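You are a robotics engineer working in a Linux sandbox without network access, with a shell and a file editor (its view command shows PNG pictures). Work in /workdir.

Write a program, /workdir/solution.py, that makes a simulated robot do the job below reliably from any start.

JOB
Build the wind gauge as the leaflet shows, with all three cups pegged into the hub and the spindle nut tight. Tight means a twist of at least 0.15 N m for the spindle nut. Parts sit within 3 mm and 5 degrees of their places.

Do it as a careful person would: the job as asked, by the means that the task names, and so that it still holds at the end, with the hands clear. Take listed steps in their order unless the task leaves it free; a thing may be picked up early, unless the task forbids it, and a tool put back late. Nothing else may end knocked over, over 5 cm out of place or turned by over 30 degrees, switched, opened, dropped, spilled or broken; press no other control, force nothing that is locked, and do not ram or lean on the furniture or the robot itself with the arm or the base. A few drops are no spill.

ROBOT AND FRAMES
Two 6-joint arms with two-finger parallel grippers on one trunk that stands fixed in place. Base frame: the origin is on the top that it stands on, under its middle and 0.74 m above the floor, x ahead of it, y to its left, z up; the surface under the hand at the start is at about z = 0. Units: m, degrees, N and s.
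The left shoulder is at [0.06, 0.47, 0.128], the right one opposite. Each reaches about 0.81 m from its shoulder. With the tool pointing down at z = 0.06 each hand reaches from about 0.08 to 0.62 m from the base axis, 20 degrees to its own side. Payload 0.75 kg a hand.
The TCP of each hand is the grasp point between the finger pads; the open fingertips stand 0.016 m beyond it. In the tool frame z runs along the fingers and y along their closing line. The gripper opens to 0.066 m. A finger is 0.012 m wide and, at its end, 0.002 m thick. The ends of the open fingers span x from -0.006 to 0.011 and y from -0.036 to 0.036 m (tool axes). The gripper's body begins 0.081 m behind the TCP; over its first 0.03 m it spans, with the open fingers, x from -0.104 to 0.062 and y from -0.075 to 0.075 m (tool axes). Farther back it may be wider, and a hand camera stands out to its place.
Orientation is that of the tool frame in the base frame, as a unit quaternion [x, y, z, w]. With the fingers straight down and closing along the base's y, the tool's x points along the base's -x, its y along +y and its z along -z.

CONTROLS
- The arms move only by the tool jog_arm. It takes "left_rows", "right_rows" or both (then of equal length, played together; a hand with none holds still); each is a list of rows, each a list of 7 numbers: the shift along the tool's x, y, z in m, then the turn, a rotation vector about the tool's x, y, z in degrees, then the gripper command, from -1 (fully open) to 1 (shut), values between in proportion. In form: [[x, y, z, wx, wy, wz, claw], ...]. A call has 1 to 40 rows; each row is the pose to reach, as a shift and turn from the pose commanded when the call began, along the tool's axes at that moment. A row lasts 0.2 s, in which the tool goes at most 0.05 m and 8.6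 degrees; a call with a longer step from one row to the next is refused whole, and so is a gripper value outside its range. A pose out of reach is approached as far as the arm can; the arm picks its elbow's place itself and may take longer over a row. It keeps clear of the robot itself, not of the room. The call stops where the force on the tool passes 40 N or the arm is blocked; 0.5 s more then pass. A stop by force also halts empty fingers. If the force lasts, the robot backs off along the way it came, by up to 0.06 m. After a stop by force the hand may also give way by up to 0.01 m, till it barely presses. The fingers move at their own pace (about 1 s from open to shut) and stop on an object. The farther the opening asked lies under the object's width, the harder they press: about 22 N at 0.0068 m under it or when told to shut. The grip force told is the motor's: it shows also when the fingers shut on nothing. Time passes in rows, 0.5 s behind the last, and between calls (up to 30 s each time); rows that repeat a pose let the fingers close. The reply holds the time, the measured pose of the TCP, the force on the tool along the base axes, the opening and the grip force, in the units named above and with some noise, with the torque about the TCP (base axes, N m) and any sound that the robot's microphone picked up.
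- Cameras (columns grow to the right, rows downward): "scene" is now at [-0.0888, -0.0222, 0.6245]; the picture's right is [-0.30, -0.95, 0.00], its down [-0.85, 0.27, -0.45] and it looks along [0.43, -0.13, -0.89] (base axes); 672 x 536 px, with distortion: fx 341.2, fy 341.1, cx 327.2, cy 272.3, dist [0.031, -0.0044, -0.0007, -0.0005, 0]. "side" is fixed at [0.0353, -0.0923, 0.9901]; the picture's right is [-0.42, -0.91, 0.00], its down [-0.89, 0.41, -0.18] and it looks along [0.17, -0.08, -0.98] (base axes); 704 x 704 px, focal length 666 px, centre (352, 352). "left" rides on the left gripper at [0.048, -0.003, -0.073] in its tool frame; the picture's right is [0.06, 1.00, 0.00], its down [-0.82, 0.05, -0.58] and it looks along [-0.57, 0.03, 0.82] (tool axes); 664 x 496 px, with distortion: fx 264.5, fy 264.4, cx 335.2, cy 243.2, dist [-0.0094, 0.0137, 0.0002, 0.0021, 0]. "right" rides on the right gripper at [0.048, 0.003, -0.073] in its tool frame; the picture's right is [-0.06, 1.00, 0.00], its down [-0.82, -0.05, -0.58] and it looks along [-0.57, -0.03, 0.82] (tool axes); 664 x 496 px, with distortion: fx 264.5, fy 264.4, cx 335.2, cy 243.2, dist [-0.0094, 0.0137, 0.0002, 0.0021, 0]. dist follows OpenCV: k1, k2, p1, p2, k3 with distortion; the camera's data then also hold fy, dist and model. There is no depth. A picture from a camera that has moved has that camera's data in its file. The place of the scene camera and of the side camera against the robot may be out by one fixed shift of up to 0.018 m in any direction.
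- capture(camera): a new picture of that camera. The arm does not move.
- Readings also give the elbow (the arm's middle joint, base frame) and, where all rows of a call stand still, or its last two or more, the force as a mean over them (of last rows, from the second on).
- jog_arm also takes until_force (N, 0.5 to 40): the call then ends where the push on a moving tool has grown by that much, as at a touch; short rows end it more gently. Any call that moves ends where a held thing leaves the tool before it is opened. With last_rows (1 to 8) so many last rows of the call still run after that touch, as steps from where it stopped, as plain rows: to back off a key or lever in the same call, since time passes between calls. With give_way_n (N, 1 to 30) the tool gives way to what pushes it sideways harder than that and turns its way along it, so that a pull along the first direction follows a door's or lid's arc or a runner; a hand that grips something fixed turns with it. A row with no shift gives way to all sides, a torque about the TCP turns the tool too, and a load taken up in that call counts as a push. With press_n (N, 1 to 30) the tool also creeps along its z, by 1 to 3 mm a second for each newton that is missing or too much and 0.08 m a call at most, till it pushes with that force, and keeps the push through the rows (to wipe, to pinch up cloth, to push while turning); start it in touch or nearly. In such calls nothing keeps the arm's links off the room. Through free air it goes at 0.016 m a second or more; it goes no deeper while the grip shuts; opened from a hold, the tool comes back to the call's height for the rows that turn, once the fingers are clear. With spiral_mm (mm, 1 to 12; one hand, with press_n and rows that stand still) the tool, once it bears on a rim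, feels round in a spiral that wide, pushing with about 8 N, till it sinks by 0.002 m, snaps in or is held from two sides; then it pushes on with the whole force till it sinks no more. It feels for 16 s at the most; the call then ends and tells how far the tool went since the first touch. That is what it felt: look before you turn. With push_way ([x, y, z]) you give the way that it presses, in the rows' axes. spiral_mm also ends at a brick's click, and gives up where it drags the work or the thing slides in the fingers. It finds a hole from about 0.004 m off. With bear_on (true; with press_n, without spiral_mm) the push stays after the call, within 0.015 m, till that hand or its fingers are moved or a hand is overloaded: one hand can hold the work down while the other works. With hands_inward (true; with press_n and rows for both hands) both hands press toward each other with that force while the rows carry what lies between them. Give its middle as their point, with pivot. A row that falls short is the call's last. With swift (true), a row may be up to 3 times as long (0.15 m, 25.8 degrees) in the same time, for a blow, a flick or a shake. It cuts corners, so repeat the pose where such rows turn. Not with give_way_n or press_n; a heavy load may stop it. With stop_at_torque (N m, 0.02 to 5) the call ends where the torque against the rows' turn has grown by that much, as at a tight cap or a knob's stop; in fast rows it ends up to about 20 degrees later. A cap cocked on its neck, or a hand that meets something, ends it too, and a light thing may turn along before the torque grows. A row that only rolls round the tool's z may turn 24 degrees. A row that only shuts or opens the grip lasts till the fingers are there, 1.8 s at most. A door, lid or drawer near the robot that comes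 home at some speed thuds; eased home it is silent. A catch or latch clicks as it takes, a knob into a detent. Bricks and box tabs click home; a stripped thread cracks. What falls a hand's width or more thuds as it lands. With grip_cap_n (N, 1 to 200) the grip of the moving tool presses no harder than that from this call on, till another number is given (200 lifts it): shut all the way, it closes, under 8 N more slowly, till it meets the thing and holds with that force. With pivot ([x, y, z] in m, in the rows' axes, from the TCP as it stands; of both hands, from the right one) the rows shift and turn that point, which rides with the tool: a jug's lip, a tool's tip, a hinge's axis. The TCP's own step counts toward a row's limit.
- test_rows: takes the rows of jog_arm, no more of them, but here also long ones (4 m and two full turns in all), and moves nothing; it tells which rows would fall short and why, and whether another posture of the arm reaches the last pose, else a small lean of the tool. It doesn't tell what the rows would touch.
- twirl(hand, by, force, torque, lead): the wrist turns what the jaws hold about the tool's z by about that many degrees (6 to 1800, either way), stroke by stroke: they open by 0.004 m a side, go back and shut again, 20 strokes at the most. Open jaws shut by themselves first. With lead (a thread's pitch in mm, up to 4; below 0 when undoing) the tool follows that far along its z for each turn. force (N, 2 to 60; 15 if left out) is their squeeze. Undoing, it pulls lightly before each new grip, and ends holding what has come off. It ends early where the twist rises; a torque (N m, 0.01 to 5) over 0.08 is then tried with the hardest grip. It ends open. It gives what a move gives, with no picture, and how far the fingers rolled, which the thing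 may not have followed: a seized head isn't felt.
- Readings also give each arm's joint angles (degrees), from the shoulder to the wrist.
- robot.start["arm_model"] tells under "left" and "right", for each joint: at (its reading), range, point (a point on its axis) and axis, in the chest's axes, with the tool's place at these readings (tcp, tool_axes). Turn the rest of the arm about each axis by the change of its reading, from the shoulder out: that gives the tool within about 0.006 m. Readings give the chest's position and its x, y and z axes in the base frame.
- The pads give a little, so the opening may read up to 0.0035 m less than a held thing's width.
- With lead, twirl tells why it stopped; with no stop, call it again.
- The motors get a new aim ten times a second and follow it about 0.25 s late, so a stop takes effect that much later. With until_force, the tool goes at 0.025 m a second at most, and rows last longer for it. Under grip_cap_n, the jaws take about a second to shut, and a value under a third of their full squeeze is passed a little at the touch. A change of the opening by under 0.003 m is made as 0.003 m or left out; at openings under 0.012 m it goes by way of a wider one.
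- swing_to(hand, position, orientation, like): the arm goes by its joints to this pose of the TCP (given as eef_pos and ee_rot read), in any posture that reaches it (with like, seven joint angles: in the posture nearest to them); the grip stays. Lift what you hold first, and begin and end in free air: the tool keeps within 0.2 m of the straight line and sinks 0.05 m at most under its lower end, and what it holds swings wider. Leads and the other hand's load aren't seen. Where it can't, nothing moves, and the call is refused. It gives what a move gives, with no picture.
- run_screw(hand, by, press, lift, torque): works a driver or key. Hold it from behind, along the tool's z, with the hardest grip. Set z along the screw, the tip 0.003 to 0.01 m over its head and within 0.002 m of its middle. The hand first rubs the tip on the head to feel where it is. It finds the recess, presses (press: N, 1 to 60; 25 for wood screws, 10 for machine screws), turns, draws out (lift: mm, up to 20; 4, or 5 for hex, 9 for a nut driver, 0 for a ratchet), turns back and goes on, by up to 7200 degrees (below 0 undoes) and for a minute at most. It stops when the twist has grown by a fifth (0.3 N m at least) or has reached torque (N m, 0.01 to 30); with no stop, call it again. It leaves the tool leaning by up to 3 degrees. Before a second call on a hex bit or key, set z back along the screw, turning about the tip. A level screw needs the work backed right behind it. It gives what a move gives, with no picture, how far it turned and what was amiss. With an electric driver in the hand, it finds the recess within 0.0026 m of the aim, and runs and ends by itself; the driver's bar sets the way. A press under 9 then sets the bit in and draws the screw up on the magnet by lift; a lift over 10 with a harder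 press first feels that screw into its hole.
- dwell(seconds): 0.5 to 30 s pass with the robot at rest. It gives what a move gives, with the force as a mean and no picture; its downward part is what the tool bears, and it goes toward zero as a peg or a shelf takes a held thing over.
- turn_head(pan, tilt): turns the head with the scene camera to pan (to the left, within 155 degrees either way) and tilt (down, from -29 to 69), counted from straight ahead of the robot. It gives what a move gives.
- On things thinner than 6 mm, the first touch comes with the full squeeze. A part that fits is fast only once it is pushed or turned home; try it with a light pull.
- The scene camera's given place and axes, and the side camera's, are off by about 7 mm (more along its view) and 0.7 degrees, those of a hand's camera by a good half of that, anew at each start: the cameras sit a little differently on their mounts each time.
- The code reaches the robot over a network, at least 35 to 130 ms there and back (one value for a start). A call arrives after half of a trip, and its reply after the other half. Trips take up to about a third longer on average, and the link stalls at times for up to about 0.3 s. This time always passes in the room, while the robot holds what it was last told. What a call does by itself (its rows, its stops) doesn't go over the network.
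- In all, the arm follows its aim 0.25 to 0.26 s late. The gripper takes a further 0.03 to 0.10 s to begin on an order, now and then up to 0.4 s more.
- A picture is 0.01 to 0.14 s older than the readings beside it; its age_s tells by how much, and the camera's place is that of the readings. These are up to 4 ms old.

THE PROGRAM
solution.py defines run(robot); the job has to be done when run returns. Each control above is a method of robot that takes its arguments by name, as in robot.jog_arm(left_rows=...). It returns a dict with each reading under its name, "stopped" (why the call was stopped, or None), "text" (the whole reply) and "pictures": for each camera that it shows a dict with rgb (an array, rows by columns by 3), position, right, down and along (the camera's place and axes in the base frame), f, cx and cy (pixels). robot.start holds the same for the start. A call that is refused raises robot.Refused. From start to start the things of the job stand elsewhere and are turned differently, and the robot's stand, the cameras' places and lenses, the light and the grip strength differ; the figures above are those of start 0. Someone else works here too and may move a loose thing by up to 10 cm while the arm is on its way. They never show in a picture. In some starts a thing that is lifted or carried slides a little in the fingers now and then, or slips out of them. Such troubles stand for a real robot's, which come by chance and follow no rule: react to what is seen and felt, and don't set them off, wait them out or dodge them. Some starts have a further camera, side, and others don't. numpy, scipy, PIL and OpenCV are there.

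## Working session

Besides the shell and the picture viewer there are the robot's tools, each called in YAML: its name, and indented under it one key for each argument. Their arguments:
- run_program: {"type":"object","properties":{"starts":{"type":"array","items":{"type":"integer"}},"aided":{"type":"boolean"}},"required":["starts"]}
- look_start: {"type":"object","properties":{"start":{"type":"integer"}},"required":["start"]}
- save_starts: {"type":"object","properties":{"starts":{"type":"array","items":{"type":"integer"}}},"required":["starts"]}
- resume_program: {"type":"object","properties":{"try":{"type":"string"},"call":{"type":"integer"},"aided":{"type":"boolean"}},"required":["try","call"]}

Start 0 reads:
clock: 0.0
left_eef_pos: [0.2876, 0.0009, 0.2191]
left_ee_rot: [0.004, 1.0, 0.011, -0.005]
left_contact_force: [1.4, -1.8, 0.7]
left_torque: [0.06, 0.02, 0.0]
left_grip_width: 0.066
left_grasp_force: 0.0
left_joint angles: [64.1, 42.7, 0.0, 25.7, 0.1, 113.0, 63.6]
left_elbow: [0.168, 0.2482, 0.308]
right_eef_pos: [0.3903, -0.4427, 0.2986]
right_ee_rot: [0.0, 1.0, -0.002, -0.01]
right_contact_force: [0.5, -0.4, -0.7]
right_torque: [0.03, -0.04, 0.0]
right_grip_width: 0.066
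right_grasp_force: 0.1
right_joint angles: [4.8, -3.1, 0.0, 80.1, -0.1, 104.1, 4.7]
right_elbow: [0.103, -0.466, 0.4312]
chest position: [-0.0002, 0.0, 0.1279]
chest axes: [[1.0, -0.0004, 0.0], [0.0004, 1.0, 0.0], [0.0, 0.0, 1.0]]
head pan, tilt: [-17.3, 63.3]
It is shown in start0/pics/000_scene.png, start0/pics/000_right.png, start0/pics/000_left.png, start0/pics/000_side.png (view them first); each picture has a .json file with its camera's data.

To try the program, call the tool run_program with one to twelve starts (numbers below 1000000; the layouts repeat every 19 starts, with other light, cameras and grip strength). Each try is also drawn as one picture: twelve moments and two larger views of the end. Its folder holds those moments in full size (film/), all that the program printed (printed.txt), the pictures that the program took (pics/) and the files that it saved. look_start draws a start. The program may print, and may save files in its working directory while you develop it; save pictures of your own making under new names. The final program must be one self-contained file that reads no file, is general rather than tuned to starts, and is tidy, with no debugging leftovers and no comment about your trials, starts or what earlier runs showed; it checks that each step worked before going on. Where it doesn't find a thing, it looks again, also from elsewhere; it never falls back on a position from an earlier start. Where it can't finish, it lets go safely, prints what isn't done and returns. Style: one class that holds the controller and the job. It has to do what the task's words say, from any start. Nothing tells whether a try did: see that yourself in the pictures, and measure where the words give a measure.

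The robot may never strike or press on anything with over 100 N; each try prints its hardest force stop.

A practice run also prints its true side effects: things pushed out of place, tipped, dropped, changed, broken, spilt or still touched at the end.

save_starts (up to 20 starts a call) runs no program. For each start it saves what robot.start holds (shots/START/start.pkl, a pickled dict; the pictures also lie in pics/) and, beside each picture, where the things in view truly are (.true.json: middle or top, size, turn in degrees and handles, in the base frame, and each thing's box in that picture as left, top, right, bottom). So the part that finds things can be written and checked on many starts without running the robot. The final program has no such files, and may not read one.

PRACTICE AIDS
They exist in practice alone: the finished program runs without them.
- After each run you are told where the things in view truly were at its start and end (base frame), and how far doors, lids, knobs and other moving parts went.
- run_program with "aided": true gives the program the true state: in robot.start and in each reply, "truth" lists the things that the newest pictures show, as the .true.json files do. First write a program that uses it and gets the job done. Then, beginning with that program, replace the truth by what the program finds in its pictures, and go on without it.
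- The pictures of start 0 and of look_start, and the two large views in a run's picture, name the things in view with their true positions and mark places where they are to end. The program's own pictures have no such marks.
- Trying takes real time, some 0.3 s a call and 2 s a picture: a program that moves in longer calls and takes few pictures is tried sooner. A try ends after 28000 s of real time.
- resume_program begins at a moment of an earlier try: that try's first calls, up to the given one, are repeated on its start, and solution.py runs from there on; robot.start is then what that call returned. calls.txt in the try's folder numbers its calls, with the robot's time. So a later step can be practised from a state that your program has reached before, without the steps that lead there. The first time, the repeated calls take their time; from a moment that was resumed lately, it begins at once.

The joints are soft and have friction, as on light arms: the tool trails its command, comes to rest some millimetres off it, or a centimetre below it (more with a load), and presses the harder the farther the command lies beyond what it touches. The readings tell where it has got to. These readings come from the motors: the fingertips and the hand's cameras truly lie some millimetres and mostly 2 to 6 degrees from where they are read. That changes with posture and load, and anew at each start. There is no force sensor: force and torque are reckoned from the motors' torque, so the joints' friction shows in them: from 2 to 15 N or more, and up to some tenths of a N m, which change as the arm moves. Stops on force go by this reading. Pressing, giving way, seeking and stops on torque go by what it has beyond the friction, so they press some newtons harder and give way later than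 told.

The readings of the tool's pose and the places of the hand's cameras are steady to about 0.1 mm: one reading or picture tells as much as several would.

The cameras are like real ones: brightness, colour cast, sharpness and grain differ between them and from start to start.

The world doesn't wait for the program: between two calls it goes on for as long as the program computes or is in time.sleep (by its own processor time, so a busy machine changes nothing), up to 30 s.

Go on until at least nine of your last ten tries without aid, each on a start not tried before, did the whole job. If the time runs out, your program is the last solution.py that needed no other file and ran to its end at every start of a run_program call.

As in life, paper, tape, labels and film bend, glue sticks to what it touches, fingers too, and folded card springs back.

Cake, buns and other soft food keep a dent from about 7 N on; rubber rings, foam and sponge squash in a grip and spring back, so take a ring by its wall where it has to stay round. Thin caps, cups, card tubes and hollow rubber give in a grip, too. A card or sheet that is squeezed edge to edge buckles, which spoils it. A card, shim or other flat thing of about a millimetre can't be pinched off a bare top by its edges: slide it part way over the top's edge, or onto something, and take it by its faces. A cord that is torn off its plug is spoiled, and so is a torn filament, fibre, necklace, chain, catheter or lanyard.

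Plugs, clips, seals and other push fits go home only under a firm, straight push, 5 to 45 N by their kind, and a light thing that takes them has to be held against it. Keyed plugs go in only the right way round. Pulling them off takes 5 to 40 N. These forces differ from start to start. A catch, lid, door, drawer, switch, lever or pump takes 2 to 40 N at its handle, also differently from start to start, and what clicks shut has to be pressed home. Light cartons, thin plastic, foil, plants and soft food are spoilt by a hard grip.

```bash
cd /workdir; ls -laR . | head -50; for f in start0/pics/*.json; do echo $f; cat $f; echo; done; nproc; python3 -V
```

```text
.:
total 16
drwxr-xr-x  4 agent agent 4096 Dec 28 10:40 .
drwxr-xr-x 22 root  root  4096 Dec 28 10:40 ..
drwxr-xr-x  2 agent agent 4096 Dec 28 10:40 pics
drwxr-xr-x  3 agent agent 4096 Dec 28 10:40 start0

./pics:
total 8
drwxr-xr-x 2 agent agent 4096 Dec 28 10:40 .
drwxr-xr-x 4 agent agent 4096 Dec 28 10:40 ..

./start0:
total 12
drwxr-xr-x 3 agent agent 4096 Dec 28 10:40 .
drwxr-xr-x 4 agent agent 4096 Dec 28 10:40 ..
drwxr-xr-x 2 agent agent 4096 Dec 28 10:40 pics

./start0/pics:
total 1852
drwxr-xr-x 2 agent agent   4096 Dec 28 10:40 .
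drwxr-xr-x 3 agent agent   4096 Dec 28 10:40 ..
-rw-r--r-- 1 agent agent    276 Jan  1  1970 000_left.json
-rw-r--r-- 1 agent agent 406777 Jan  1  1970 000_left.png
-rw-r--r-- 1 agent agent    276 Jan  1  1970 000_right.json
-rw-r--r-- 1 agent agent 366562 Jan  1  1970 000_right.png
-rw-r--r-- 1 agent agent    276 Jan  1  1970 000_scene.json
-rw-r--r-- 1 agent agent 457352 Jan  1  1970 000_scene.png
-rw-r--r-- 1 agent agent    200 Jan  1  1970 000_side.json
-rw-r--r-- 1 agent agent 633287 Jan  1  1970 000_side.png
start0/pics/000_left.json
{"position": [0.2406, -0.0026, 0.292], "right": [-0.0519, 0.9984, 0.0218], "down": [0.8224, 0.0303, 0.5681], "along": [0.5665, 0.0475, -0.8227], "f": 264.5, "cx": 335.2, "cy": 243.2, "fy": 264.4, "dist": [-0.0094, 0.0137, 0.0002, 0.0021, 0], "model": "radial", "age_s": 0.025}
start0/pics/000_right.json
{"position": [0.3451, -0.4386, 0.372], "right": [0.0586, 0.9983, -0.0034], "down": [0.8266, -0.0466, 0.5607], "along": [0.5596, -0.0358, -0.828], "f": 264.5, "cx": 335.2, "cy": 243.2, "fy": 264.4, "dist": [-0.0094, 0.0137, 0.0002, 0.0021, 0], "model": "radial", "age_s": 0.02}
start0/pics/000_scene.json
{"position": [-0.0888, -0.0222, 0.6245], "right": [-0.2981, -0.9545, 0.0], "down": [-0.8524, 0.2662, -0.45], "along": [0.4296, -0.1342, -0.893], "f": 341.2, "cx": 327.2, "cy": 272.3, "fy": 341.1, "dist": [0.031, -0.0044, -0.0007, -0.0005, 0], "model": "radial", "age_s": 0.04}
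start0/pics/000_side.json
{"position": [0.0353, -0.0923, 0.9901], "right": [-0.4159, -0.9094, 0.0], "down": [-0.8941, 0.4088, -0.1831], "along": [0.1665, -0.0762, -0.9831], "f": 666.5, "cx": 352.0, "cy": 352.0, "age_s": 0.047}
2
Python 3.13.15
```

View /workdir/start0/pics/000_scene.png

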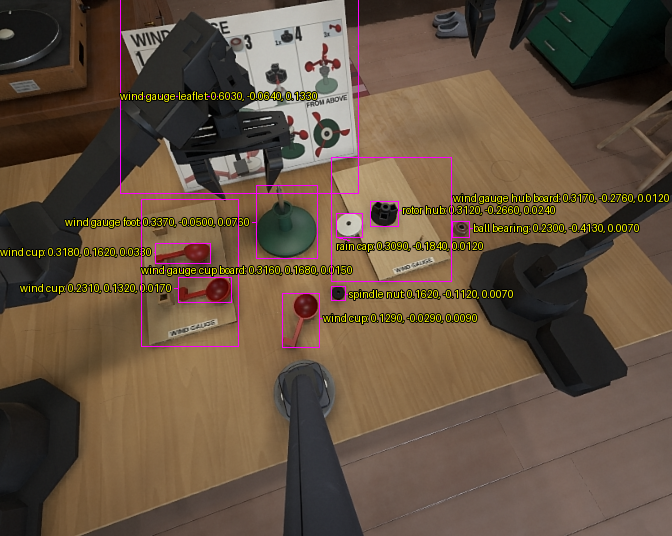

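View /workdir/start0/pics/000_side.png

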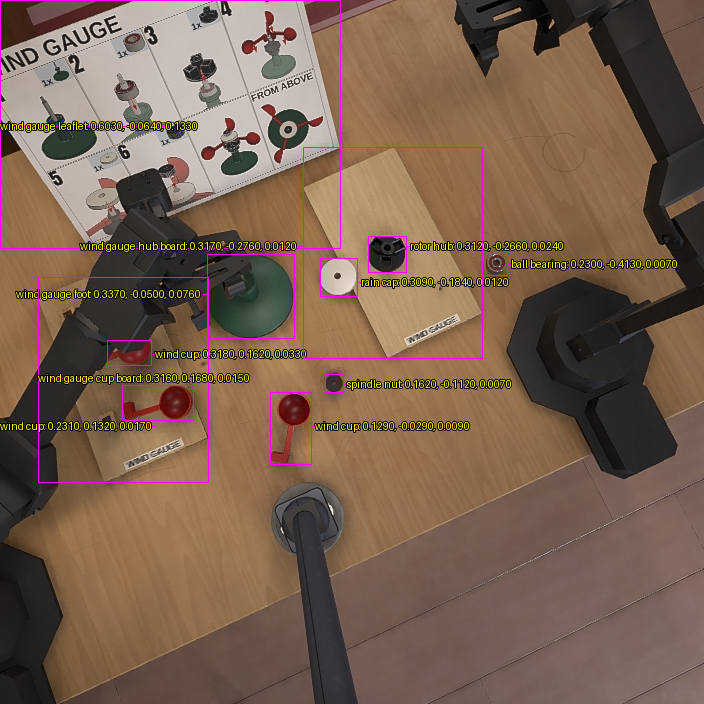

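View /workdir/start0/pics/000_left.png

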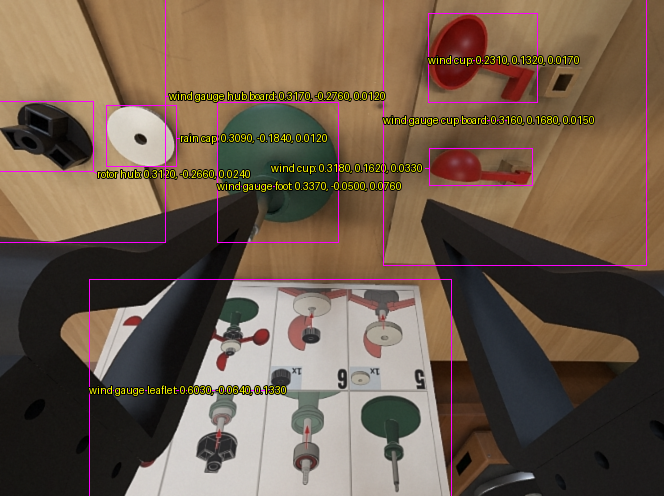

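View /workdir/start0/pics/000_right.png

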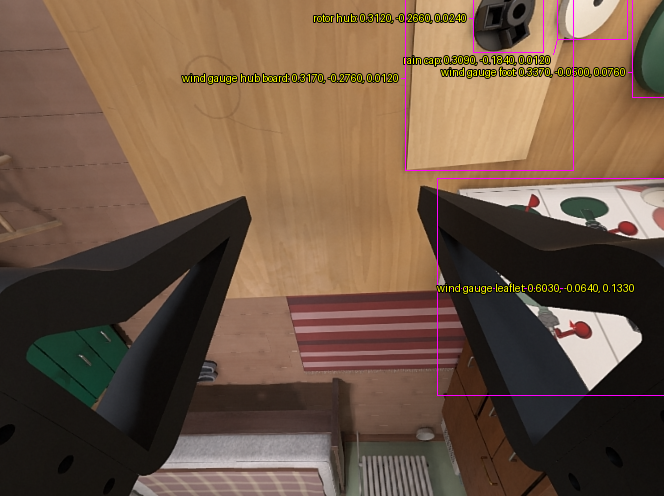

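save_starts:
  starts: [0,1,2,3,4,5,6,7,8,9,10,11,12,13,14,15,16,17,18]

```text
shots/0: start.pkl, pics/000_scene.true.json, pics/000_right.true.json, pics/000_left.true.json, pics/000_side.true.json
shots/1: start.pkl, pics/000_scene.true.json, pics/000_right.true.json, pics/000_left.true.json, pics/000_side.true.json
shots/2: start.pkl, pics/000_scene.true.json, pics/000_right.true.json, pics/000_left.true.json, pics/000_side.true.json
shots/3: start.pkl, pics/000_scene.true.json, pics/000_right.true.json, pics/000_left.true.json, pics/000_side.true.json
shots/4: start.pkl, pics/000_scene.true.json, pics/000_right.true.json, pics/000_left.true.json, pics/000_side.true.json
shots/5: start.pkl, pics/000_scene.true.json, pics/000_right.true.json, pics/000_left.true.json, pics/000_side.true.json
shots/6: start.pkl, pics/000_scene.true.json, pics/000_right.true.json, pics/000_left.true.json, pics/000_side.true.json
shots/7: start.pkl, pics/000_scene.true.json, pics/000_right.true.json, pics/000_left.true.json, pics/000_side.true.json
shots/8: start.pkl, pics/000_scene.true.json, pics/000_right.true.json, pics/000_left.true.json, pics/000_side.true.json
shots/9: start.pkl, pics/000_scene.true.json, pics/000_right.true.json, pics/000_left.true.json, pics/000_side.true.json
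shots/10: start.pkl, pics/000_scene.true.json, pics/000_right.true.json, pics/000_left.true.json, pics/000_side.true.json
shots/11: start.pkl, pics/000_scene.true.json, pics/000_right.true.json, pics/000_left.true.json, pics/000_side.true.json
shots/12: start.pkl, pics/000_scene.true.json, pics/000_right.true.json, pics/000_left.true.json, pics/000_side.true.json
shots/13: start.pkl, pics/000_scene.true.json, pics/000_right.true.json, pics/000_left.true.json, pics/000_side.true.json
shots/14: start.pkl, pics/000_scene.true.json, pics/000_right.true.json, pics/000_left.true.json, pics/000_side.true.json
shots/15: start.pkl, pics/000_scene.true.json, pics/000_right.true.json, pics/000_left.true.json, pics/000_side.true.json
shots/16: start.pkl, pics/000_scene.true.json, pics/000_right.true.json, pics/000_left.true.json, pics/000_side.true.json
shots/17: start.pkl, pics/000_scene.true.json, pics/000_right.true.json, pics/000_left.true.json, pics/000_side.true.json
shots/18: start.pkl, pics/000_scene.true.json, pics/000_right.true.json, pics/000_left.true.json, pics/000_side.true.json
```

```bash
cd /workdir; ls shots/0 shots/0/pics; cat shots/0/pics/000_scene.true.json; echo; python3 -c "
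import pickle
s=pickle.load(open('shots/0/start.pkl','rb'))
for k,v in s.items():
    if k=='pictures':
        for c,p in v.items(): print(c,{a:(b if a!='rgb' else b.shape) for a,b in p.items()})
    else: print(k,repr(v))
"; pip list 2>/dev/null
```

```text
shots/0:
pics
start.pkl

shots/0/pics:
000_left.json
000_left.png
000_left.true.json
000_right.json
000_right.png
000_right.true.json
000_scene.json
000_scene.png
000_scene.true.json
000_side.json
000_side.png
000_side.true.json
{"time_s": 0.0, "things": [{"name": "ball bearing", "centre": [0.23, -0.413, 0.007], "size": [0.03, 0.03, 0.014], "yaw": 104.0, "tilt": 0, "foot_top_z": [0.0, 0.014], "box": [452, 221, 469, 237]}, {"name": "rotor hub", "centre": [0.312, -0.266, 0.024], "size": [0.058, 0.058, 0.031], "yaw": -89.0, "tilt": 0, "foot_top_z": [0.008, 0.039], "box": [370, 201, 398, 226]}, {"name": "wind cup", "centre": [0.129, -0.029, 0.009], "size": [0.104, 0.031, 0.05], "yaw": -35.0, "tilt": 90, "foot_top_z": [-0.018, 0.037], "box": [282, 293, 319, 347]}, {"name": "wind cup", "centre": [0.318, 0.162, 0.033], "size": [0.104, 0.031, 0.05], "yaw": -91.0, "tilt": 1, "foot_top_z": [0.007, 0.059], "box": [155, 243, 210, 263]}, {"name": "wind cup", "centre": [0.231, 0.132, 0.017], "size": [0.104, 0.031, 0.05], "yaw": -99.0, "tilt": 90, "foot_top_z": [-0.01, 0.045], "box": [178, 277, 231, 302]}, {"name": "rain cap", "centre": [0.309, -0.184, 0.012], "size": [0.056, 0.056, 0.012], "yaw": 102.0, "tilt": 12, "foot_top_z": [-0.001, 0.024], "box": [336, 213, 362, 237]}, {"name": "spindle nut", "centre": [0.162, -0.112, 0.007], "size": [0.026, 0.026, 0.014], "yaw": -138.0, "tilt": 0, "foot_top_z": [0.0, 0.014], "box": [331, 286, 345, 300]}, {"name": "wind gauge foot", "centre": [0.337, -0.05, 0.076], "size": [0.13, 0.13, 0.151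], "yaw": -90.0, "tilt": 0, "foot_top_z": [0.0, 0.151], "box": [256, 185, 317, 258]}, {"name": "wind gauge cup board", "centre": [0.316, 0.168, 0.015], "size": [0.16, 0.3, 0.029], "yaw": -91.0, "tilt": 0, "foot_top_z": [0.0, 0.029], "box": [141, 199, 238, 346]}, {"name": "wind gauge leaflet", "centre": [0.603, -0.064, 0.133], "size": [0.42, 0.193, 0.265], "yaw": -91.0, "tilt": 0, "foot_top_z": [0.0, 0.265], "box": [120, -4, 358, 193]}, {"name": "wind gauge hub board", "centre": [0.317, -0.276, 0.012], "size": [0.16, 0.3, 0.024], "yaw": -89.0, "tilt": 0, "foot_top_z": [0.0, 0.024], "box": [331, 157, 451, 281]}]}
stopped None
text 'clock: 0.0\nleft_eef_pos: [0.2876, 0.0009, 0.2191]\nleft_ee_rot: [0.004, 1.0, 0.011, -0.005]\nleft_contact_force: [1.4, -1.8, 0.7]\nleft_torque: [0.06, 0.02, 0.0]\nleft_grip_width: 0.066\nleft_grasp_force: 0.0\nleft_joint angles: [64.1, 42.7, 0.0, 25.7, 0.1, 113.0, 63.6]\nleft_elbow: [0.168, 0.2482, 0.308]\nright_eef_pos: [0.3903, -0.4427, 0.2986]\nright_ee_rot: [0.0, 1.0, -0.002, -0.01]\nright_contact_force: [0.5, -0.4, -0.7]\nright_torque: [0.03, -0.04, 0.0]\nright_grip_width: 0.066\nright_grasp_force: 0.1\nright_joint angles: [4.8, -3.1, 0.0, 80.1, -0.1, 104.1, 4.7]\nright_elbow: [0.103, -0.466, 0.4312]\nchest position: [-0.0002, 0.0, 0.1279]\nchest axes: [[1.0, -0.0004, 0.0], [0.0004, 1.0, 0.0], [0.0, 0.0, 1.0]]\nhead pan, tilt: [-17.3, 63.3]'
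clock 0.0
left_eef_pos [0.2876, 0.0009, 0.2191]
left_ee_rot [0.004, 1.0, 0.011, -0.005]
left_contact_force [1.4, -1.8, 0.7]
left_torque [0.06, 0.02, 0.0]
left_grip_width 0.066
left_grasp_force 0.0
left_joint angles [64.1, 42.7, 0.0, 25.7, 0.1, 113.0, 63.6]
left_elbow [0.168, 0.2482, 0.308]
right_eef_pos [0.3903, -0.4427, 0.2986]
right_ee_rot [0.0, 1.0, -0.002, -0.01]
right_contact_force [0.5, -0.4, -0.7]
right_torque [0.03, -0.04, 0.0]
right_grip_width 0.066
right_grasp_force 0.1
right_joint angles [4.8, -3.1, 0.0, 80.1, -0.1, 104.1, 4.7]
right_elbow [0.103, -0.466, 0.4312]
chest position [-0.0002, 0.0, 0.1279]
chest axes [[1.0, -0.0004, 0.0], [0.0004, 1.0, 0.0], [0.0, 0.0, 1.0]]
head pan, tilt [-17.3, 63.3]
scene {'position': array([-0.0888, -0.0222,  0.6245]), 'right': array([-0.2981, -0.9545,  0.    ]), 'down': array([-0.8524,  0.2662, -0.45  ]), 'along': array([ 0.4296, -0.1342, -0.893 ]), 'f': 341.2, 'cx': 327.2, 'cy': 272.3, 'fy': 341.1, 'dist': array([ 0.031 , -0.0044, -0.0007, -0.0005,  0.    ]), 'model': 'radial', 'age_s': 0.04, 'rgb': (536, 672, 3)}
right {'position': array([ 0.3451, -0.4386,  0.372 ]), 'right': array([ 0.0586,  0.9983, -0.0034]), 'down': array([ 0.8266, -0.0466,  0.5607]), 'along': array([ 0.5596, -0.0358, -0.828 ]), 'f': 264.5, 'cx': 335.2, 'cy': 243.2, 'fy': 264.4, 'dist': array([-0.0094,  0.0137,  0.0002,  0.0021,  0.    ]), 'model': 'radial', 'age_s': 0.02, 'rgb': (496, 664, 3)}
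left {'position': array([ 0.2406, -0.0026,  0.292 ]), 'right': array([-0.0519,  0.9984,  0.0218]), 'down': array([0.8224, 0.0303, 0.5681]), 'along': array([ 0.5665,  0.0475, -0.8227]), 'f': 264.5, 'cx': 335.2, 'cy': 243.2, 'fy': 264.4, 'dist': array([-0.0094,  0.0137,  0.0002,  0.0021,  0.    ]), 'model': 'radial', 'age_s': 0.025, 'rgb': (496, 664, 3)}
side {'position': array([ 0.0353, -0.0923,  0.9901]), 'right': array([-0.4159, -0.9094,  0.    ]), 'down': array([-0.8941,  0.4088, -0.1831]), 'along': array([ 0.1665, -0.0762, -0.9831]), 'f': 666.5, 'cx': 352.0, 'cy': 352.0, 'age_s': 0.047, 'rgb': (704, 704, 3)}
arm_model {'left': {'at': [64.1, 42.69, 0.0, 25.69, 0.06, 112.96, 63.56], 'range': [[-175.0, 175.0], [-104.0, 70.0], [0.0, 0.0], [2.0, 178.0], [-175.0, 175.0], [-105.0, 126.0], [-175.0, 175.0]], 'point': [[0.06, 0.47, -0.048], [0.06, 0.47, 0.0], [0.06, 0.47, 0.0], [0.168, 0.2477, 0.1802], [0.2492, 0.0804, 0.2539], [0.2898, -0.0032, 0.2907], [0.2886, -0.0011, 0.186]], 'axis': [[0.0, 0.0, -1.0], [0.8996, 0.4368, 0.0], [0.0, 0.0, 0.0], [0.8996, 0.4368, 0.0], [-0.406, 0.8363, -0.3685], [0.8997, 0.4364, -0.0009], [0.011, -0.0205, 0.9997]], 'slides': [False, False, False, False, False, False, False], 'tcp': [0.2876, 0.0009, 0.0911], 'tool_axes': [[-0.9999, 0.0089, 0.0104], [0.0091, 0.9998, 0.0204], [-0.0102, 0.0205, -0.9997]]}, 'right': {'at': [4.8, -3.1, 0.0, 80.12, -0.08, 104.1, 4.72], 'range': [[-175.0, 175.0], [-104.0, 70.0], [0.0, 0.0], [2.0, 178.0], [-175.0, 175.0], [-105.0, 126.0], [-175.0, 175.0]], 'point': [[0.06, -0.47, -0.048], [0.06, -0.47, 0.0], [0.06, -0.47, 0.0], [0.1031, -0.4664, 0.3028], [0.2973, -0.4501, 0.3478], [0.3944, -0.4419, 0.3702], [0.3924, -0.4423, 0.2655]], 'axis': [[0.0, 0.0, 1.0], [-0.0836, 0.9965, 0.0], [0.0, 0.0, 0.0], [-0.0836, 0.9965, 0.0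], [0.971, 0.0815, 0.2247], [-0.0833, 0.9965, -0.0013], [-0.0192, -0.0029, -0.9998]], 'slides': [False, False, False, False, False, False, False], 'tcp': [0.3906, -0.4425, 0.1705], 'tool_axes': [[-0.9998, -0.0002, 0.0184], [-0.0003, 1.0, -0.0029], [-0.0184, -0.0029, -0.9998]]}}
```

look_start:
  start: 1

```text
clock: 0.0
left_eef_pos: [0.3439, 0.0782, 0.2195]
left_ee_rot: [0.004, 1.0, 0.009, -0.008]
left_contact_force: [0.4, 0.5, 0.3]
left_torque: [0.01, 0.0, -0.05]
left_grip_width: 0.0661
left_grasp_force: 0.0
left_joint angles: [54.0, 28.0, 0.0, 51.7, 0.1, 101.7, 53.6]
left_elbow: [0.1738, 0.3142, 0.3648]
right_eef_pos: [0.3764, -0.2363, 0.2217]
right_ee_rot: [-0.002, 1.0, -0.006, -0.008]
right_contact_force: [1.0, -0.2, 0.1]
right_torque: [-0.02, 0.02, 0.03]
right_grip_width: 0.0661
right_grasp_force: 0.1
right_joint angles: [36.5, 7.3, 0.0, 82.0, 0.0, 91.8, 36.2]
right_elbow: [0.138, -0.4119, 0.418]
chest position: [0.0, 0.0, 0.128]
chest axes: [[1.0, -0.0004, 0.0], [0.0004, 1.0, 0.0], [0.0, 0.0, 1.0]]
head pan, tilt: [-8.4, 58.6]
pictures: runs/002_start1/pics/000_scene.png, runs/002_start1/pics/000_right.png, runs/002_start1/pics/000_left.png, runs/002_start1/pics/000_side.png
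```

View /workdir/runs/002_start1/pics/000_side.png

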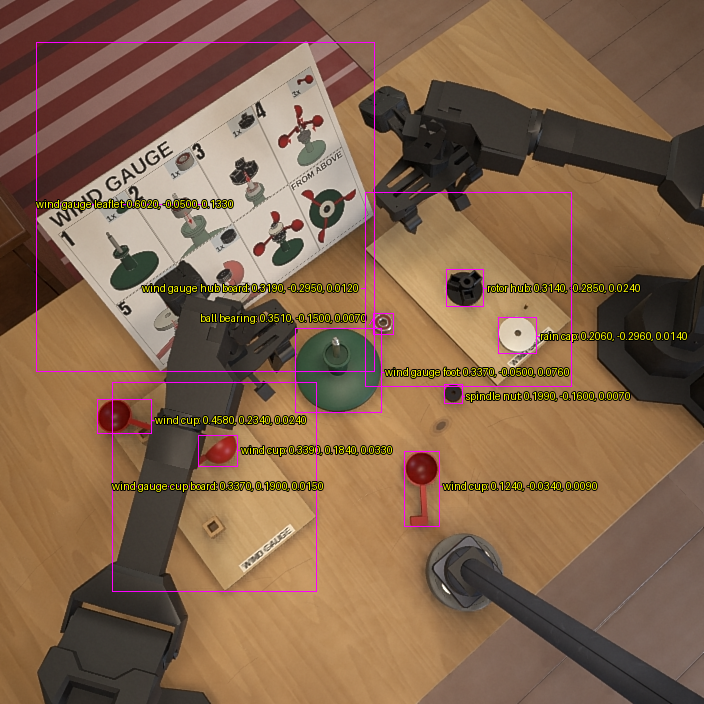

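```bash
cd /workdir; python3 -c "
import json,glob
for s in range(19):
    d={}
    for c in ['scene','side','left','right']:
        t=json.load(open(f'shots/{s}/pics/000_{c}.true.json'))
        for th in t['things']:
            d[(th['name'],tuple(th['centre']))]=th
    print('start',s)
    for k in sorted(d):
        th=d[k]; print('  ',th['name'],th['centre'],th['size'],th['yaw'],th['tilt'],th['foot_top_z'], {a:b for a,b in th.items() if a not in ['name','centre','size','yaw','tilt','foot_top_z','box']} or '')
"; python3 -m pip list 2>/dev/null; python3 -c "
import cv2,scipy,numpy;print(cv2.__version__,scipy.__version__,numpy.__version__)"; free -g; which gcc g++
```

```text
start 0
   ball bearing [0.23, -0.413, 0.007] [0.03, 0.03, 0.014] 104.0 0 [0.0, 0.014] 
   rain cap [0.309, -0.184, 0.012] [0.056, 0.056, 0.012] 102.0 12 [-0.001, 0.024] 
   rotor hub [0.312, -0.266, 0.024] [0.058, 0.058, 0.031] -89.0 0 [0.008, 0.039] 
   spindle nut [0.162, -0.112, 0.007] [0.026, 0.026, 0.014] -138.0 0 [0.0, 0.014] 
   wind cup [0.129, -0.029, 0.009] [0.104, 0.031, 0.05] -35.0 90 [-0.018, 0.037] 
   wind cup [0.231, 0.132, 0.017] [0.104, 0.031, 0.05] -99.0 90 [-0.01, 0.045] 
   wind cup [0.318, 0.162, 0.033] [0.104, 0.031, 0.05] -91.0 1 [0.007, 0.059] 
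   wind gauge cup board [0.316, 0.168, 0.015] [0.16, 0.3, 0.029] -91.0 0 [0.0, 0.029] 
   wind gauge foot [0.337, -0.05, 0.076] [0.13, 0.13, 0.151] -90.0 0 [0.0, 0.151] 
   wind gauge hub board [0.317, -0.276, 0.012] [0.16, 0.3, 0.024] -89.0 0 [0.0, 0.024] 
   wind gauge leaflet [0.603, -0.064, 0.133] [0.42, 0.193, 0.265] -91.0 0 [0.0, 0.265] 
start 1
   ball bearing [0.351, -0.15, 0.007] [0.03, 0.03, 0.014] 91.0 0 [0.0, 0.014] 
   rain cap [0.206, -0.296, 0.014] [0.056, 0.056, 0.012] 141.0 0 [0.008, 0.02] 
   rotor hub [0.314, -0.285, 0.024] [0.058, 0.058, 0.031] -88.0 0 [0.008, 0.039] 
   spindle nut [0.199, -0.16, 0.007] [0.026, 0.026, 0.014] -16.0 0 [0.0, 0.014] 
   wind cup [0.124, -0.034, 0.009] [0.104, 0.031, 0.05] -36.0 90 [-0.018, 0.037] 
   wind cup [0.339, 0.184, 0.033] [0.104, 0.031, 0.05] -90.0 1 [0.007, 0.059] 
   wind cup [0.458, 0.234, 0.024] [0.104, 0.031, 0.05] 33.0 90 [0.008, 0.04] 
   wind gauge cup board [0.337, 0.19, 0.015] [0.16, 0.3, 0.029] -90.0 0 [0.0, 0.029] 
   wind gauge foot [0.337, -0.05, 0.076] [0.13, 0.13, 0.151] -90.0 0 [0.0, 0.151] 
   wind gauge hub board [0.319, -0.295, 0.012] [0.16, 0.3, 0.024] -88.0 0 [0.0, 0.024] 
   wind gauge leaflet [0.602, -0.05, 0.133] [0.42, 0.193, 0.265] -90.0 0 [0.0, 0.265] 
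start 2
   ball bearing [0.226, -0.191, 0.007] [0.03, 0.03, 0.014] 125.0 0 [0.0, 0.014] 
   rain cap [0.451, -0.428, 0.014] [0.056, 0.056, 0.012] 167.0 0 [0.008, 0.02] 
   rotor hub [0.325, -0.373, 0.024] [0.058, 0.058, 0.031] -94.0 0 [0.008, 0.039] 
   spindle nut [0.307, -0.568, 0.007] [0.026, 0.026, 0.014] -64.0 0 [0.0, 0.014] 
   wind cup [0.214, -0.031, 0.009] [0.104, 0.031, 0.05] 17.0 90 [-0.018, 0.037] 
   wind cup [0.292, 0.24, 0.009] [0.104, 0.031, 0.05] -179.0 90 [-0.018, 0.037] 
   wind cup [0.34, 0.066, 0.033] [0.104, 0.031, 0.05] -92.0 1 [0.007, 0.059] 
   wind gauge cup board [0.338, 0.072, 0.015] [0.16, 0.3, 0.029] -92.0 0 [0.0, 0.029] 
   wind gauge foot [0.337, -0.15, 0.076] [0.13, 0.13, 0.151] -90.0 0 [0.0, 0.151] 
   wind gauge hub board [0.329, -0.383, 0.012] [0.16, 0.3, 0.024] -94.0 0 [0.0, 0.024] 
start 3
   ball bearing [0.239, -0.215, 0.015] [0.03, 0.03, 0.014] -172.0 0 [0.008, 0.022] 
   rain cap [0.247, -0.429, 0.006] [0.056, 0.056, 0.012] -19.0 0 [0.0, 0.012] 
   rotor hub [0.332, -0.28, 0.024] [0.058, 0.058, 0.031] -90.0 0 [0.008, 0.039] 
   spindle nut [0.183, -0.161, 0.007] [0.026, 0.026, 0.014] 20.0 0 [0.0, 0.014] 
   wind cup [0.18, 0.169, 0.015] [0.104, 0.031, 0.05] 11.0 90 [-0.017, 0.047] 
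   wind cup [0.227, 0.039, 0.009] [0.104, 0.031, 0.05] 13.0 90 [-0.018, 0.037] 
   wind cup [0.339, 0.184, 0.033] [0.104, 0.031, 0.05] -90.0 1 [0.007, 0.059] 
   wind gauge cup board [0.337, 0.19, 0.015] [0.16, 0.3, 0.029] -90.0 0 [0.0, 0.029] 
   wind gauge foot [0.337, -0.05, 0.076] [0.13, 0.13, 0.151] -90.0 0 [0.0, 0.151] 
   wind gauge hub board [0.337, -0.29, 0.012] [0.16, 0.3, 0.024] -90.0 0 [0.0, 0.024] 
   wind gauge leaflet [0.612, -0.061, 0.133] [0.42, 0.193, 0.265] -89.0 0 [0.0, 0.265] 
start 4
   ball bearing [0.398, -0.479, 0.007] [0.03, 0.03, 0.014] -78.0 0 [0.0, 0.014] 
   rain cap [0.419, -0.291, 0.014] [0.056, 0.056, 0.012] 30.0 0 [0.008, 0.02] 
   rotor hub [0.332, -0.33, 0.024] [0.058, 0.058, 0.031] -90.0 0 [0.008, 0.039] 
   spindle nut [0.171, -0.196, 0.007] [0.026, 0.026, 0.014] -179.0 0 [0.0, 0.014] 
   wind cup [0.15, -0.022, 0.009] [0.104, 0.031, 0.05] -40.0 90 [-0.018, 0.037] 
   wind cup [0.275, 0.254, 0.009] [0.104, 0.031, 0.05] 177.0 90 [-0.018, 0.037] 
   wind cup [0.339, 0.134, 0.033] [0.104, 0.031, 0.05] -90.0 1 [0.007, 0.059] 
   wind gauge cup board [0.337, 0.14, 0.015] [0.16, 0.3, 0.029] -90.0 0 [0.0, 0.029] 
   wind gauge foot [0.337, -0.1, 0.076] [0.13, 0.13, 0.151] -90.0 0 [0.0, 0.151] 
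   wind gauge hub board [0.337, -0.34, 0.012] [0.16, 0.3, 0.024] -90.0 0 [0.0, 0.024] 
   wind gauge leaflet [0.606, -0.117, 0.133] [0.42, 0.193, 0.265] -88.0 0 [0.0, 0.265] 
start 5
   ball bearing [0.29, -0.168, 0.007] [0.03, 0.03, 0.014] -16.0 0 [0.0, 0.014] 
   rain cap [0.401, 0.02, 0.006] [0.056, 0.056, 0.012] 5.0 0 [0.0, 0.012] 
   rotor hub [0.282, -0.28, 0.024] [0.058, 0.058, 0.031] -90.0 0 [0.008, 0.039] 
   spindle nut [0.066, -0.112, 0.007] [0.026, 0.026, 0.014] 179.0 0 [0.0, 0.014] 
   wind cup [0.133, 0.148, 0.015] [0.104, 0.031, 0.05] -53.0 90 [-0.017, 0.047] 
   wind cup [0.199, 0.295, 0.01] [0.104, 0.031, 0.05] 177.0 107 [-0.023, 0.043] 
   wind cup [0.278, 0.184, 0.033] [0.104, 0.031, 0.05] -96.0 1 [0.007, 0.059] 
   wind gauge cup board [0.277, 0.19, 0.015] [0.16, 0.3, 0.029] -96.0 0 [0.0, 0.029] 
   wind gauge foot [0.287, -0.05, 0.076] [0.13, 0.13, 0.151] -90.0 0 [0.0, 0.151] 
   wind gauge hub board [0.287, -0.29, 0.012] [0.16, 0.3, 0.024] -90.0 0 [0.0, 0.024] 
   wind gauge leaflet [0.56, -0.046, 0.133] [0.42, 0.193, 0.265] -89.0 0 [0.0, 0.265] 
start 6
   ball bearing [0.229, -0.104, 0.007] [0.03, 0.03, 0.014] -113.0 0 [0.0, 0.014] 
   rain cap [0.417, -0.383, 0.014] [0.056, 0.056, 0.012] 157.0 0 [0.008, 0.02] 
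   rotor hub [0.323, -0.396, 0.024] [0.058, 0.058, 0.031] -101.0 0 [0.008, 0.039] 
   spindle nut [0.239, -0.178, 0.007] [0.026, 0.026, 0.014] 95.0 0 [0.0, 0.014] 
   wind cup [0.287, -0.028, 0.009] [0.104, 0.031, 0.05] 57.0 90 [-0.018, 0.037] 
   wind cup [0.339, 0.084, 0.033] [0.104, 0.031, 0.05] -90.0 1 [0.007, 0.059] 
   wind cup [0.41, -0.049, 0.009] [0.104, 0.031, 0.05] -18.0 90 [-0.018, 0.037] 
   wind gauge cup board [0.337, 0.09, 0.015] [0.16, 0.3, 0.029] -90.0 0 [0.0, 0.029] 
   wind gauge foot [0.337, -0.15, 0.076] [0.13, 0.13, 0.151] -90.0 0 [0.0, 0.151] 
   wind gauge hub board [0.326, -0.407, 0.012] [0.16, 0.3, 0.024] -101.0 0 [0.0, 0.024] 
   wind gauge leaflet [0.602, -0.15, 0.133] [0.42, 0.193, 0.265] -90.0 0 [0.0, 0.265] 
start 7
   ball bearing [0.388, -0.368, 0.015] [0.03, 0.03, 0.014] -90.0 0 [0.008, 0.022] 
   rain cap [0.269, -0.53, 0.006] [0.056, 0.056, 0.012] 161.0 0 [0.0, 0.012] 
   rotor hub [0.326, -0.368, 0.024] [0.058, 0.058, 0.031] -91.0 0 [0.008, 0.039] 
   spindle nut [0.192, -0.318, 0.015] [0.026, 0.026, 0.014] -153.0 0 [0.008, 0.022] 
   wind cup [0.148, 0.121, 0.009] [0.104, 0.031, 0.05] -79.0 90 [-0.018, 0.037] 
   wind cup [0.248, -0.105, 0.009] [0.104, 0.031, 0.05] 82.0 90 [-0.018, 0.037] 
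   wind cup [0.339, 0.084, 0.033] [0.104, 0.031, 0.05] -90.0 1 [0.007, 0.059] 
   wind gauge cup board [0.337, 0.09, 0.015] [0.16, 0.3, 0.029] -90.0 0 [0.0, 0.029] 
   wind gauge foot [0.337, -0.15, 0.076] [0.13, 0.13, 0.151] -90.0 0 [0.0, 0.151] 
   wind gauge hub board [0.33, -0.379, 0.012] [0.16, 0.3, 0.024] -91.0 0 [0.0, 0.024] 
   wind gauge leaflet [0.604, -0.154, 0.133] [0.42, 0.193, 0.265] -91.0 0 [0.0, 0.265] 
start 8
   ball bearing [0.406, -0.304, 0.015] [0.03, 0.03, 0.014] -168.0 0 [0.008, 0.022] 
   rain cap [0.315, -0.416, 0.006] [0.056, 0.056, 0.012] -14.0 0 [0.0, 0.012] 
   rotor hub [0.332, -0.28, 0.024] [0.058, 0.058, 0.031] -90.0 0 [0.008, 0.039] 
   spindle nut [0.18, -0.357, 0.011] [0.026, 0.026, 0.014] -53.0 46 [-0.007, 0.029] 
   wind cup [0.071, 0.118, 0.009] [0.104, 0.031, 0.05] 66.0 90 [-0.018, 0.037] 
   wind cup [0.216, 0.05, 0.009] [0.104, 0.031, 0.05] 147.0 90 [-0.018, 0.037] 
   wind cup [0.339, 0.184, 0.033] [0.104, 0.031, 0.05] -90.0 1 [0.007, 0.059] 
   wind gauge cup board [0.337, 0.19, 0.015] [0.16, 0.3, 0.029] -90.0 0 [0.0, 0.029] 
   wind gauge foot [0.337, -0.05, 0.076] [0.13, 0.13, 0.151] -90.0 0 [0.0, 0.151] 
   wind gauge hub board [0.337, -0.29, 0.012] [0.16, 0.3, 0.024] -90.0 0 [0.0, 0.024] 
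   wind gauge leaflet [0.603, -0.075, 0.133] [0.42, 0.193, 0.265] -90.0 0 [0.0, 0.265] 
start 9
   ball bearing [0.361, -0.202, 0.007] [0.03, 0.03, 0.014] 94.0 0 [0.0, 0.014] 
   rain cap [0.243, -0.266, 0.014] [0.056, 0.056, 0.012] 29.0 0 [0.008, 0.02] 
   rotor hub [0.332, -0.33, 0.024] [0.058, 0.058, 0.031] -90.0 0 [0.008, 0.039] 
   spindle nut [0.464, -0.137, 0.007] [0.026, 0.026, 0.014] 113.0 0 [0.0, 0.014] 
   wind cup [0.152, -0.182, 0.009] [0.104, 0.031, 0.05] 16.0 90 [-0.018, 0.037] 
   wind cup [0.339, 0.134, 0.033] [0.104, 0.031, 0.05] -90.0 1 [0.007, 0.059] 
   wind cup [0.422, 0.031, 0.009] [0.104, 0.031, 0.05] 170.0 90 [-0.018, 0.037] 
   wind gauge cup board [0.337, 0.14, 0.015] [0.16, 0.3, 0.029] -90.0 0 [0.0, 0.029] 
   wind gauge foot [0.337, -0.1, 0.076] [0.13, 0.13, 0.151] -90.0 0 [0.0, 0.151] 
   wind gauge hub board [0.337, -0.34, 0.012] [0.16, 0.3, 0.024] -90.0 0 [0.0, 0.024] 
   wind gauge leaflet [0.607, -0.097, 0.133] [0.42, 0.193, 0.265] -88.0 0 [0.0, 0.265] 
start 10
   ball bearing [0.415, -0.193, 0.007] [0.03, 0.03, 0.014] 143.0 0 [0.0, 0.014] 
   rain cap [0.351, -0.42, 0.006] [0.056, 0.056, 0.012] 81.0 0 [0.0, 0.012] 
   rotor hub [0.332, -0.28, 0.024] [0.058, 0.058, 0.031] -90.0 0 [0.008, 0.039] 
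   spindle nut [0.232, -0.128, 0.007] [0.026, 0.026, 0.014] -67.0 0 [0.0, 0.014] 
   wind cup [0.153, -0.02, 0.009] [0.104, 0.031, 0.05] -70.0 90 [-0.018, 0.037] 
   wind cup [0.339, 0.184, 0.033] [0.104, 0.031, 0.05] -90.0 1 [0.007, 0.059] 
   wind cup [0.517, 0.208, 0.011] [0.104, 0.031, 0.05] 69.0 107 [-0.021, 0.042] 
   wind gauge cup board [0.337, 0.19, 0.015] [0.16, 0.3, 0.029] -90.0 0 [0.0, 0.029] 
   wind gauge foot [0.337, -0.05, 0.076] [0.13, 0.13, 0.151] -90.0 0 [0.0, 0.151] 
   wind gauge hub board [0.337, -0.29, 0.012] [0.16, 0.3, 0.024] -90.0 0 [0.0, 0.024] 
   wind gauge leaflet [0.609, -0.071, 0.133] [0.42, 0.193, 0.265] -91.0 0 [0.0, 0.265] 
start 11
   ball bearing [0.349, -0.375, 0.013] [0.03, 0.03, 0.014] -37.0 29 [-0.003, 0.03] 
   rain cap [0.158, -0.146, 0.006] [0.056, 0.056, 0.012] 172.0 0 [0.0, 0.012] 
   rotor hub [0.275, -0.279, 0.024] [0.058, 0.058, 0.031] -90.0 0 [0.008, 0.039] 
   spindle nut [0.249, -0.444, 0.007] [0.026, 0.026, 0.014] -80.0 0 [0.0, 0.014] 
   wind cup [0.152, 0.13, 0.015] [0.104, 0.031, 0.05] 44.0 90 [-0.017, 0.047] 
   wind cup [0.235, 0.043, 0.009] [0.104, 0.031, 0.05] -20.0 90 [-0.018, 0.037] 
   wind cup [0.289, 0.184, 0.033] [0.104, 0.031, 0.05] -90.0 1 [0.007, 0.059] 
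   wind gauge cup board [0.287, 0.19, 0.015] [0.16, 0.3, 0.029] -90.0 0 [0.0, 0.029] 
   wind gauge hub board [0.28, -0.289, 0.012] [0.16, 0.3, 0.024] -90.0 0 [0.0, 0.024] 
start 12
   ball bearing [0.328, -0.434, 0.007] [0.03, 0.03, 0.014] 178.0 0 [0.0, 0.014] 
   rain cap [0.196, -0.057, 0.006] [0.056, 0.056, 0.012] 168.0 0 [0.0, 0.012] 
   rotor hub [0.332, -0.28, 0.024] [0.058, 0.058, 0.031] -90.0 0 [0.008, 0.039] 
   spindle nut [0.446, -0.122, 0.007] [0.026, 0.026, 0.014] -103.0 0 [0.0, 0.014] 
   wind cup [0.136, 0.142, 0.009] [0.104, 0.031, 0.05] -62.0 90 [-0.018, 0.037] 
   wind cup [0.316, 0.174, 0.033] [0.104, 0.031, 0.05] -88.0 1 [0.007, 0.059] 
   wind cup [0.433, 0.272, 0.012] [0.104, 0.031, 0.05] 41.0 90 [-0.01, 0.034] 
   wind gauge cup board [0.314, 0.18, 0.015] [0.16, 0.3, 0.029] -88.0 0 [0.0, 0.029] 
   wind gauge foot [0.337, -0.05, 0.076] [0.13, 0.13, 0.151] -90.0 0 [0.0, 0.151] 
   wind gauge hub board [0.337, -0.29, 0.012] [0.16, 0.3, 0.024] -90.0 0 [0.0, 0.024] 
   wind gauge leaflet [0.611, -0.029, 0.133] [0.42, 0.193, 0.265] -89.0 0 [0.0, 0.265] 
start 13
   ball bearing [0.32, -0.165, 0.007] [0.03, 0.03, 0.014] -135.0 0 [0.0, 0.014] 
   rain cap [0.212, -0.038, 0.006] [0.056, 0.056, 0.012] 91.0 0 [0.0, 0.012] 
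   rotor hub [0.329, -0.283, 0.024] [0.058, 0.058, 0.031] -92.0 0 [0.008, 0.039] 
   spindle nut [0.478, -0.315, 0.015] [0.026, 0.026, 0.014] -77.0 0 [0.008, 0.022] 
   wind cup [0.185, 0.07, 0.009] [0.104, 0.031, 0.05] 38.0 90 [-0.018, 0.037] 
   wind cup [0.331, 0.171, 0.033] [0.104, 0.031, 0.05] -94.0 1 [0.007, 0.059] 
   wind cup [0.413, 0.091, 0.012] [0.104, 0.031, 0.05] -137.0 90 [-0.01, 0.034] 
   wind gauge cup board [0.33, 0.177, 0.015] [0.16, 0.3, 0.029] -94.0 0 [0.0, 0.029] 
   wind gauge foot [0.337, -0.05, 0.076] [0.13, 0.13, 0.151] -90.0 0 [0.0, 0.151] 
   wind gauge hub board [0.334, -0.293, 0.012] [0.16, 0.3, 0.024] -92.0 0 [0.0, 0.024] 
   wind gauge leaflet [0.608, -0.043, 0.133] [0.42, 0.193, 0.265] -89.0 0 [0.0, 0.265] 
start 14
   ball bearing [0.346, -0.152, 0.007] [0.03, 0.03, 0.014] 53.0 0 [0.0, 0.014] 
   rain cap [0.257, -0.217, 0.012] [0.056, 0.056, 0.012] 109.0 13 [-0.001, 0.025] 
   rotor hub [0.315, -0.29, 0.024] [0.058, 0.058, 0.031] -82.0 0 [0.008, 0.039] 
   spindle nut [0.302, -0.39, 0.011] [0.026, 0.026, 0.014] -136.0 44 [-0.007, 0.029] 
   wind cup [0.157, 0.152, 0.012] [0.104, 0.031, 0.05] -118.0 90 [-0.01, 0.034] 
   wind cup [0.328, 0.169, 0.033] [0.104, 0.031, 0.05] -91.0 1 [0.007, 0.059] 
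   wind cup [0.372, 0.072, 0.009] [0.104, 0.031, 0.05] -178.0 90 [-0.018, 0.037] 
   wind gauge cup board [0.326, 0.175, 0.015] [0.16, 0.3, 0.029] -90.0 0 [0.0, 0.029] 
   wind gauge foot [0.337, -0.05, 0.076] [0.13, 0.13, 0.151] -90.0 0 [0.0, 0.151] 
   wind gauge hub board [0.322, -0.299, 0.012] [0.16, 0.3, 0.024] -82.0 0 [0.0, 0.024] 
   wind gauge leaflet [0.607, -0.043, 0.133] [0.42, 0.193, 0.265] -88.0 0 [0.0, 0.265] 
start 15
   ball bearing [0.452, -0.064, 0.007] [0.03, 0.03, 0.014] 123.0 0 [0.0, 0.014] 
   rain cap [0.228, -0.321, 0.014] [0.056, 0.056, 0.012] 139.0 0 [0.008, 0.02] 
   rotor hub [0.31, -0.317, 0.024] [0.058, 0.058, 0.031] -89.0 0 [0.008, 0.039] 
   spindle nut [0.183, -0.097, 0.007] [0.026, 0.026, 0.014] 5.0 0 [0.0, 0.014] 
   wind cup [0.125, 0.058, 0.009] [0.104, 0.031, 0.05] -64.0 90 [-0.018, 0.037] 
   wind cup [0.311, 0.121, 0.033] [0.104, 0.031, 0.05] -86.0 1 [0.007, 0.059] 
   wind cup [0.381, 0.053, 0.012] [0.104, 0.031, 0.05] -102.0 90 [-0.01, 0.034] 
   wind gauge cup board [0.309, 0.127, 0.015] [0.16, 0.3, 0.029] -86.0 0 [0.0, 0.029] 
   wind gauge foot [0.337, -0.1, 0.076] [0.13, 0.13, 0.151] -90.0 0 [0.0, 0.151] 
   wind gauge hub board [0.315, -0.327, 0.012] [0.16, 0.3, 0.024] -89.0 0 [0.0, 0.024] 
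   wind gauge leaflet [0.598, -0.092, 0.133] [0.42, 0.193, 0.265] -91.0 0 [0.0, 0.265] 
start 16
   ball bearing [0.183, -0.366, 0.013] [0.03, 0.03, 0.014] -122.0 29 [-0.003, 0.029] 
   rain cap [0.111, -0.271, 0.006] [0.056, 0.056, 0.012] 179.0 0 [0.0, 0.012] 
   rotor hub [0.332, -0.28, 0.024] [0.058, 0.058, 0.031] -90.0 0 [0.008, 0.039] 
   spindle nut [0.139, -0.111, 0.007] [0.026, 0.026, 0.014] -158.0 0 [0.0, 0.014] 
   wind cup [0.195, 0.028, 0.009] [0.104, 0.031, 0.05] -114.0 90 [-0.018, 0.037] 
   wind cup [0.311, 0.167, 0.033] [0.104, 0.031, 0.05] -93.0 1 [0.007, 0.059] 
   wind cup [0.387, 0.18, 0.019] [0.104, 0.031, 0.05] 119.0 74 [-0.011, 0.05] 
   wind gauge cup board [0.309, 0.173, 0.015] [0.16, 0.3, 0.029] -92.0 0 [0.0, 0.029] 
   wind gauge foot [0.337, -0.05, 0.076] [0.13, 0.13, 0.151] -90.0 0 [0.0, 0.151] 
   wind gauge hub board [0.337, -0.29, 0.012] [0.16, 0.3, 0.024] -90.0 0 [0.0, 0.024] 
   wind gauge leaflet [0.606, -0.074, 0.133] [0.42, 0.193, 0.265] -91.0 0 [0.0, 0.265] 
start 17
   ball bearing [0.445, -0.099, 0.007] [0.03, 0.03, 0.014] 68.0 0 [0.0, 0.014] 
   rain cap [0.182, -0.08, 0.006] [0.056, 0.056, 0.012] 96.0 0 [0.0, 0.012] 
   rotor hub [0.314, -0.293, 0.024] [0.058, 0.058, 0.031] -87.0 0 [0.008, 0.039] 
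   spindle nut [0.216, -0.314, 0.015] [0.026, 0.026, 0.014] -128.0 0 [0.008, 0.022] 
   wind cup [0.151, 0.04, 0.009] [0.104, 0.031, 0.05] -161.0 90 [-0.018, 0.037] 
   wind cup [0.312, 0.05, 0.009] [0.104, 0.031, 0.05] -22.0 90 [-0.018, 0.037] 
   wind cup [0.339, 0.184, 0.033] [0.104, 0.031, 0.05] -90.0 1 [0.007, 0.059] 
   wind gauge cup board [0.337, 0.19, 0.015] [0.16, 0.3, 0.029] -90.0 0 [0.0, 0.029] 
   wind gauge foot [0.337, -0.05, 0.076] [0.13, 0.13, 0.151] -90.0 0 [0.0, 0.151] 
   wind gauge hub board [0.32, -0.302, 0.012] [0.16, 0.3, 0.024] -87.0 0 [0.0, 0.024] 
   wind gauge leaflet [0.61, -0.038, 0.133] [0.42, 0.193, 0.265] -90.0 0 [0.0, 0.265] 
start 18
   ball bearing [0.417, -0.351, 0.015] [0.03, 0.03, 0.014] -115.0 0 [0.008, 0.022] 
   rain cap [0.427, -0.232, 0.014] [0.056, 0.056, 0.012] 146.0 0 [0.008, 0.02] 
   rotor hub [0.326, -0.292, 0.024] [0.058, 0.058, 0.031] -84.0 0 [0.008, 0.039] 
   spindle nut [0.481, -0.356, 0.015] [0.026, 0.026, 0.014] 122.0 0 [0.008, 0.022] 
   wind cup [0.18, 0.206, 0.012] [0.104, 0.031, 0.05] 161.0 90 [-0.01, 0.034] 
   wind cup [0.328, 0.168, 0.033] [0.104, 0.031, 0.05] -89.0 1 [0.007, 0.059] 
   wind cup [0.424, 0.162, 0.017] [0.104, 0.031, 0.05] -163.0 90 [-0.01, 0.045] 
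   wind gauge cup board [0.325, 0.174, 0.015] [0.16, 0.3, 0.029] -89.0 0 [0.0, 0.029] 
   wind gauge foot [0.337, -0.05, 0.076] [0.13, 0.13, 0.151] -90.0 0 [0.0, 0.151] 
   wind gauge hub board [0.332, -0.301, 0.012] [0.16, 0.3, 0.024] -84.0 0 [0.0, 0.024] 
   wind gauge leaflet [0.611, -0.056, 0.133] [0.42, 0.193, 0.265] -92.0 0 [0.0, 0.265] 
4.12.0 1.16.1 2.3.5
               total        used        free      shared  buff/cache   available
Mem:               3           0           3           0           0           3
Swap:              0           0           0which: no gcc in (/usr/local/sbin:/usr/local/bin:/usr/sbin:/usr/bin:/sbin:/bin)
which: no g++ in (/usr/local/sbin:/usr/local/bin:/usr/sbin:/usr/bin:/sbin:/bin)
```

```bash
cd /workdir; mkdir -p v; python3 -c "
import cv2,numpy as np
ims=[cv2.resize(cv2.imread(f'shots/{s}/pics/000_side.png'),(500,500),interpolation=cv2.INTER_AREA) for s in range(2,14)]
cv2.imwrite('v/a.png',np.vstack([np.hstack(ims[i*4:i*4+4]) for i in range(3)]))
ims=[cv2.resize(cv2.imread(f'shots/{s}/pics/000_scene.png'),(500,400),interpolation=cv2.INTER_AREA) for s in range(2,18)]
cv2.imwrite('v/b.png',np.vstack([np.hstack(ims[i*4:i*4+4]) for i in range(4)]))
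"
```

```text
(no output)
```

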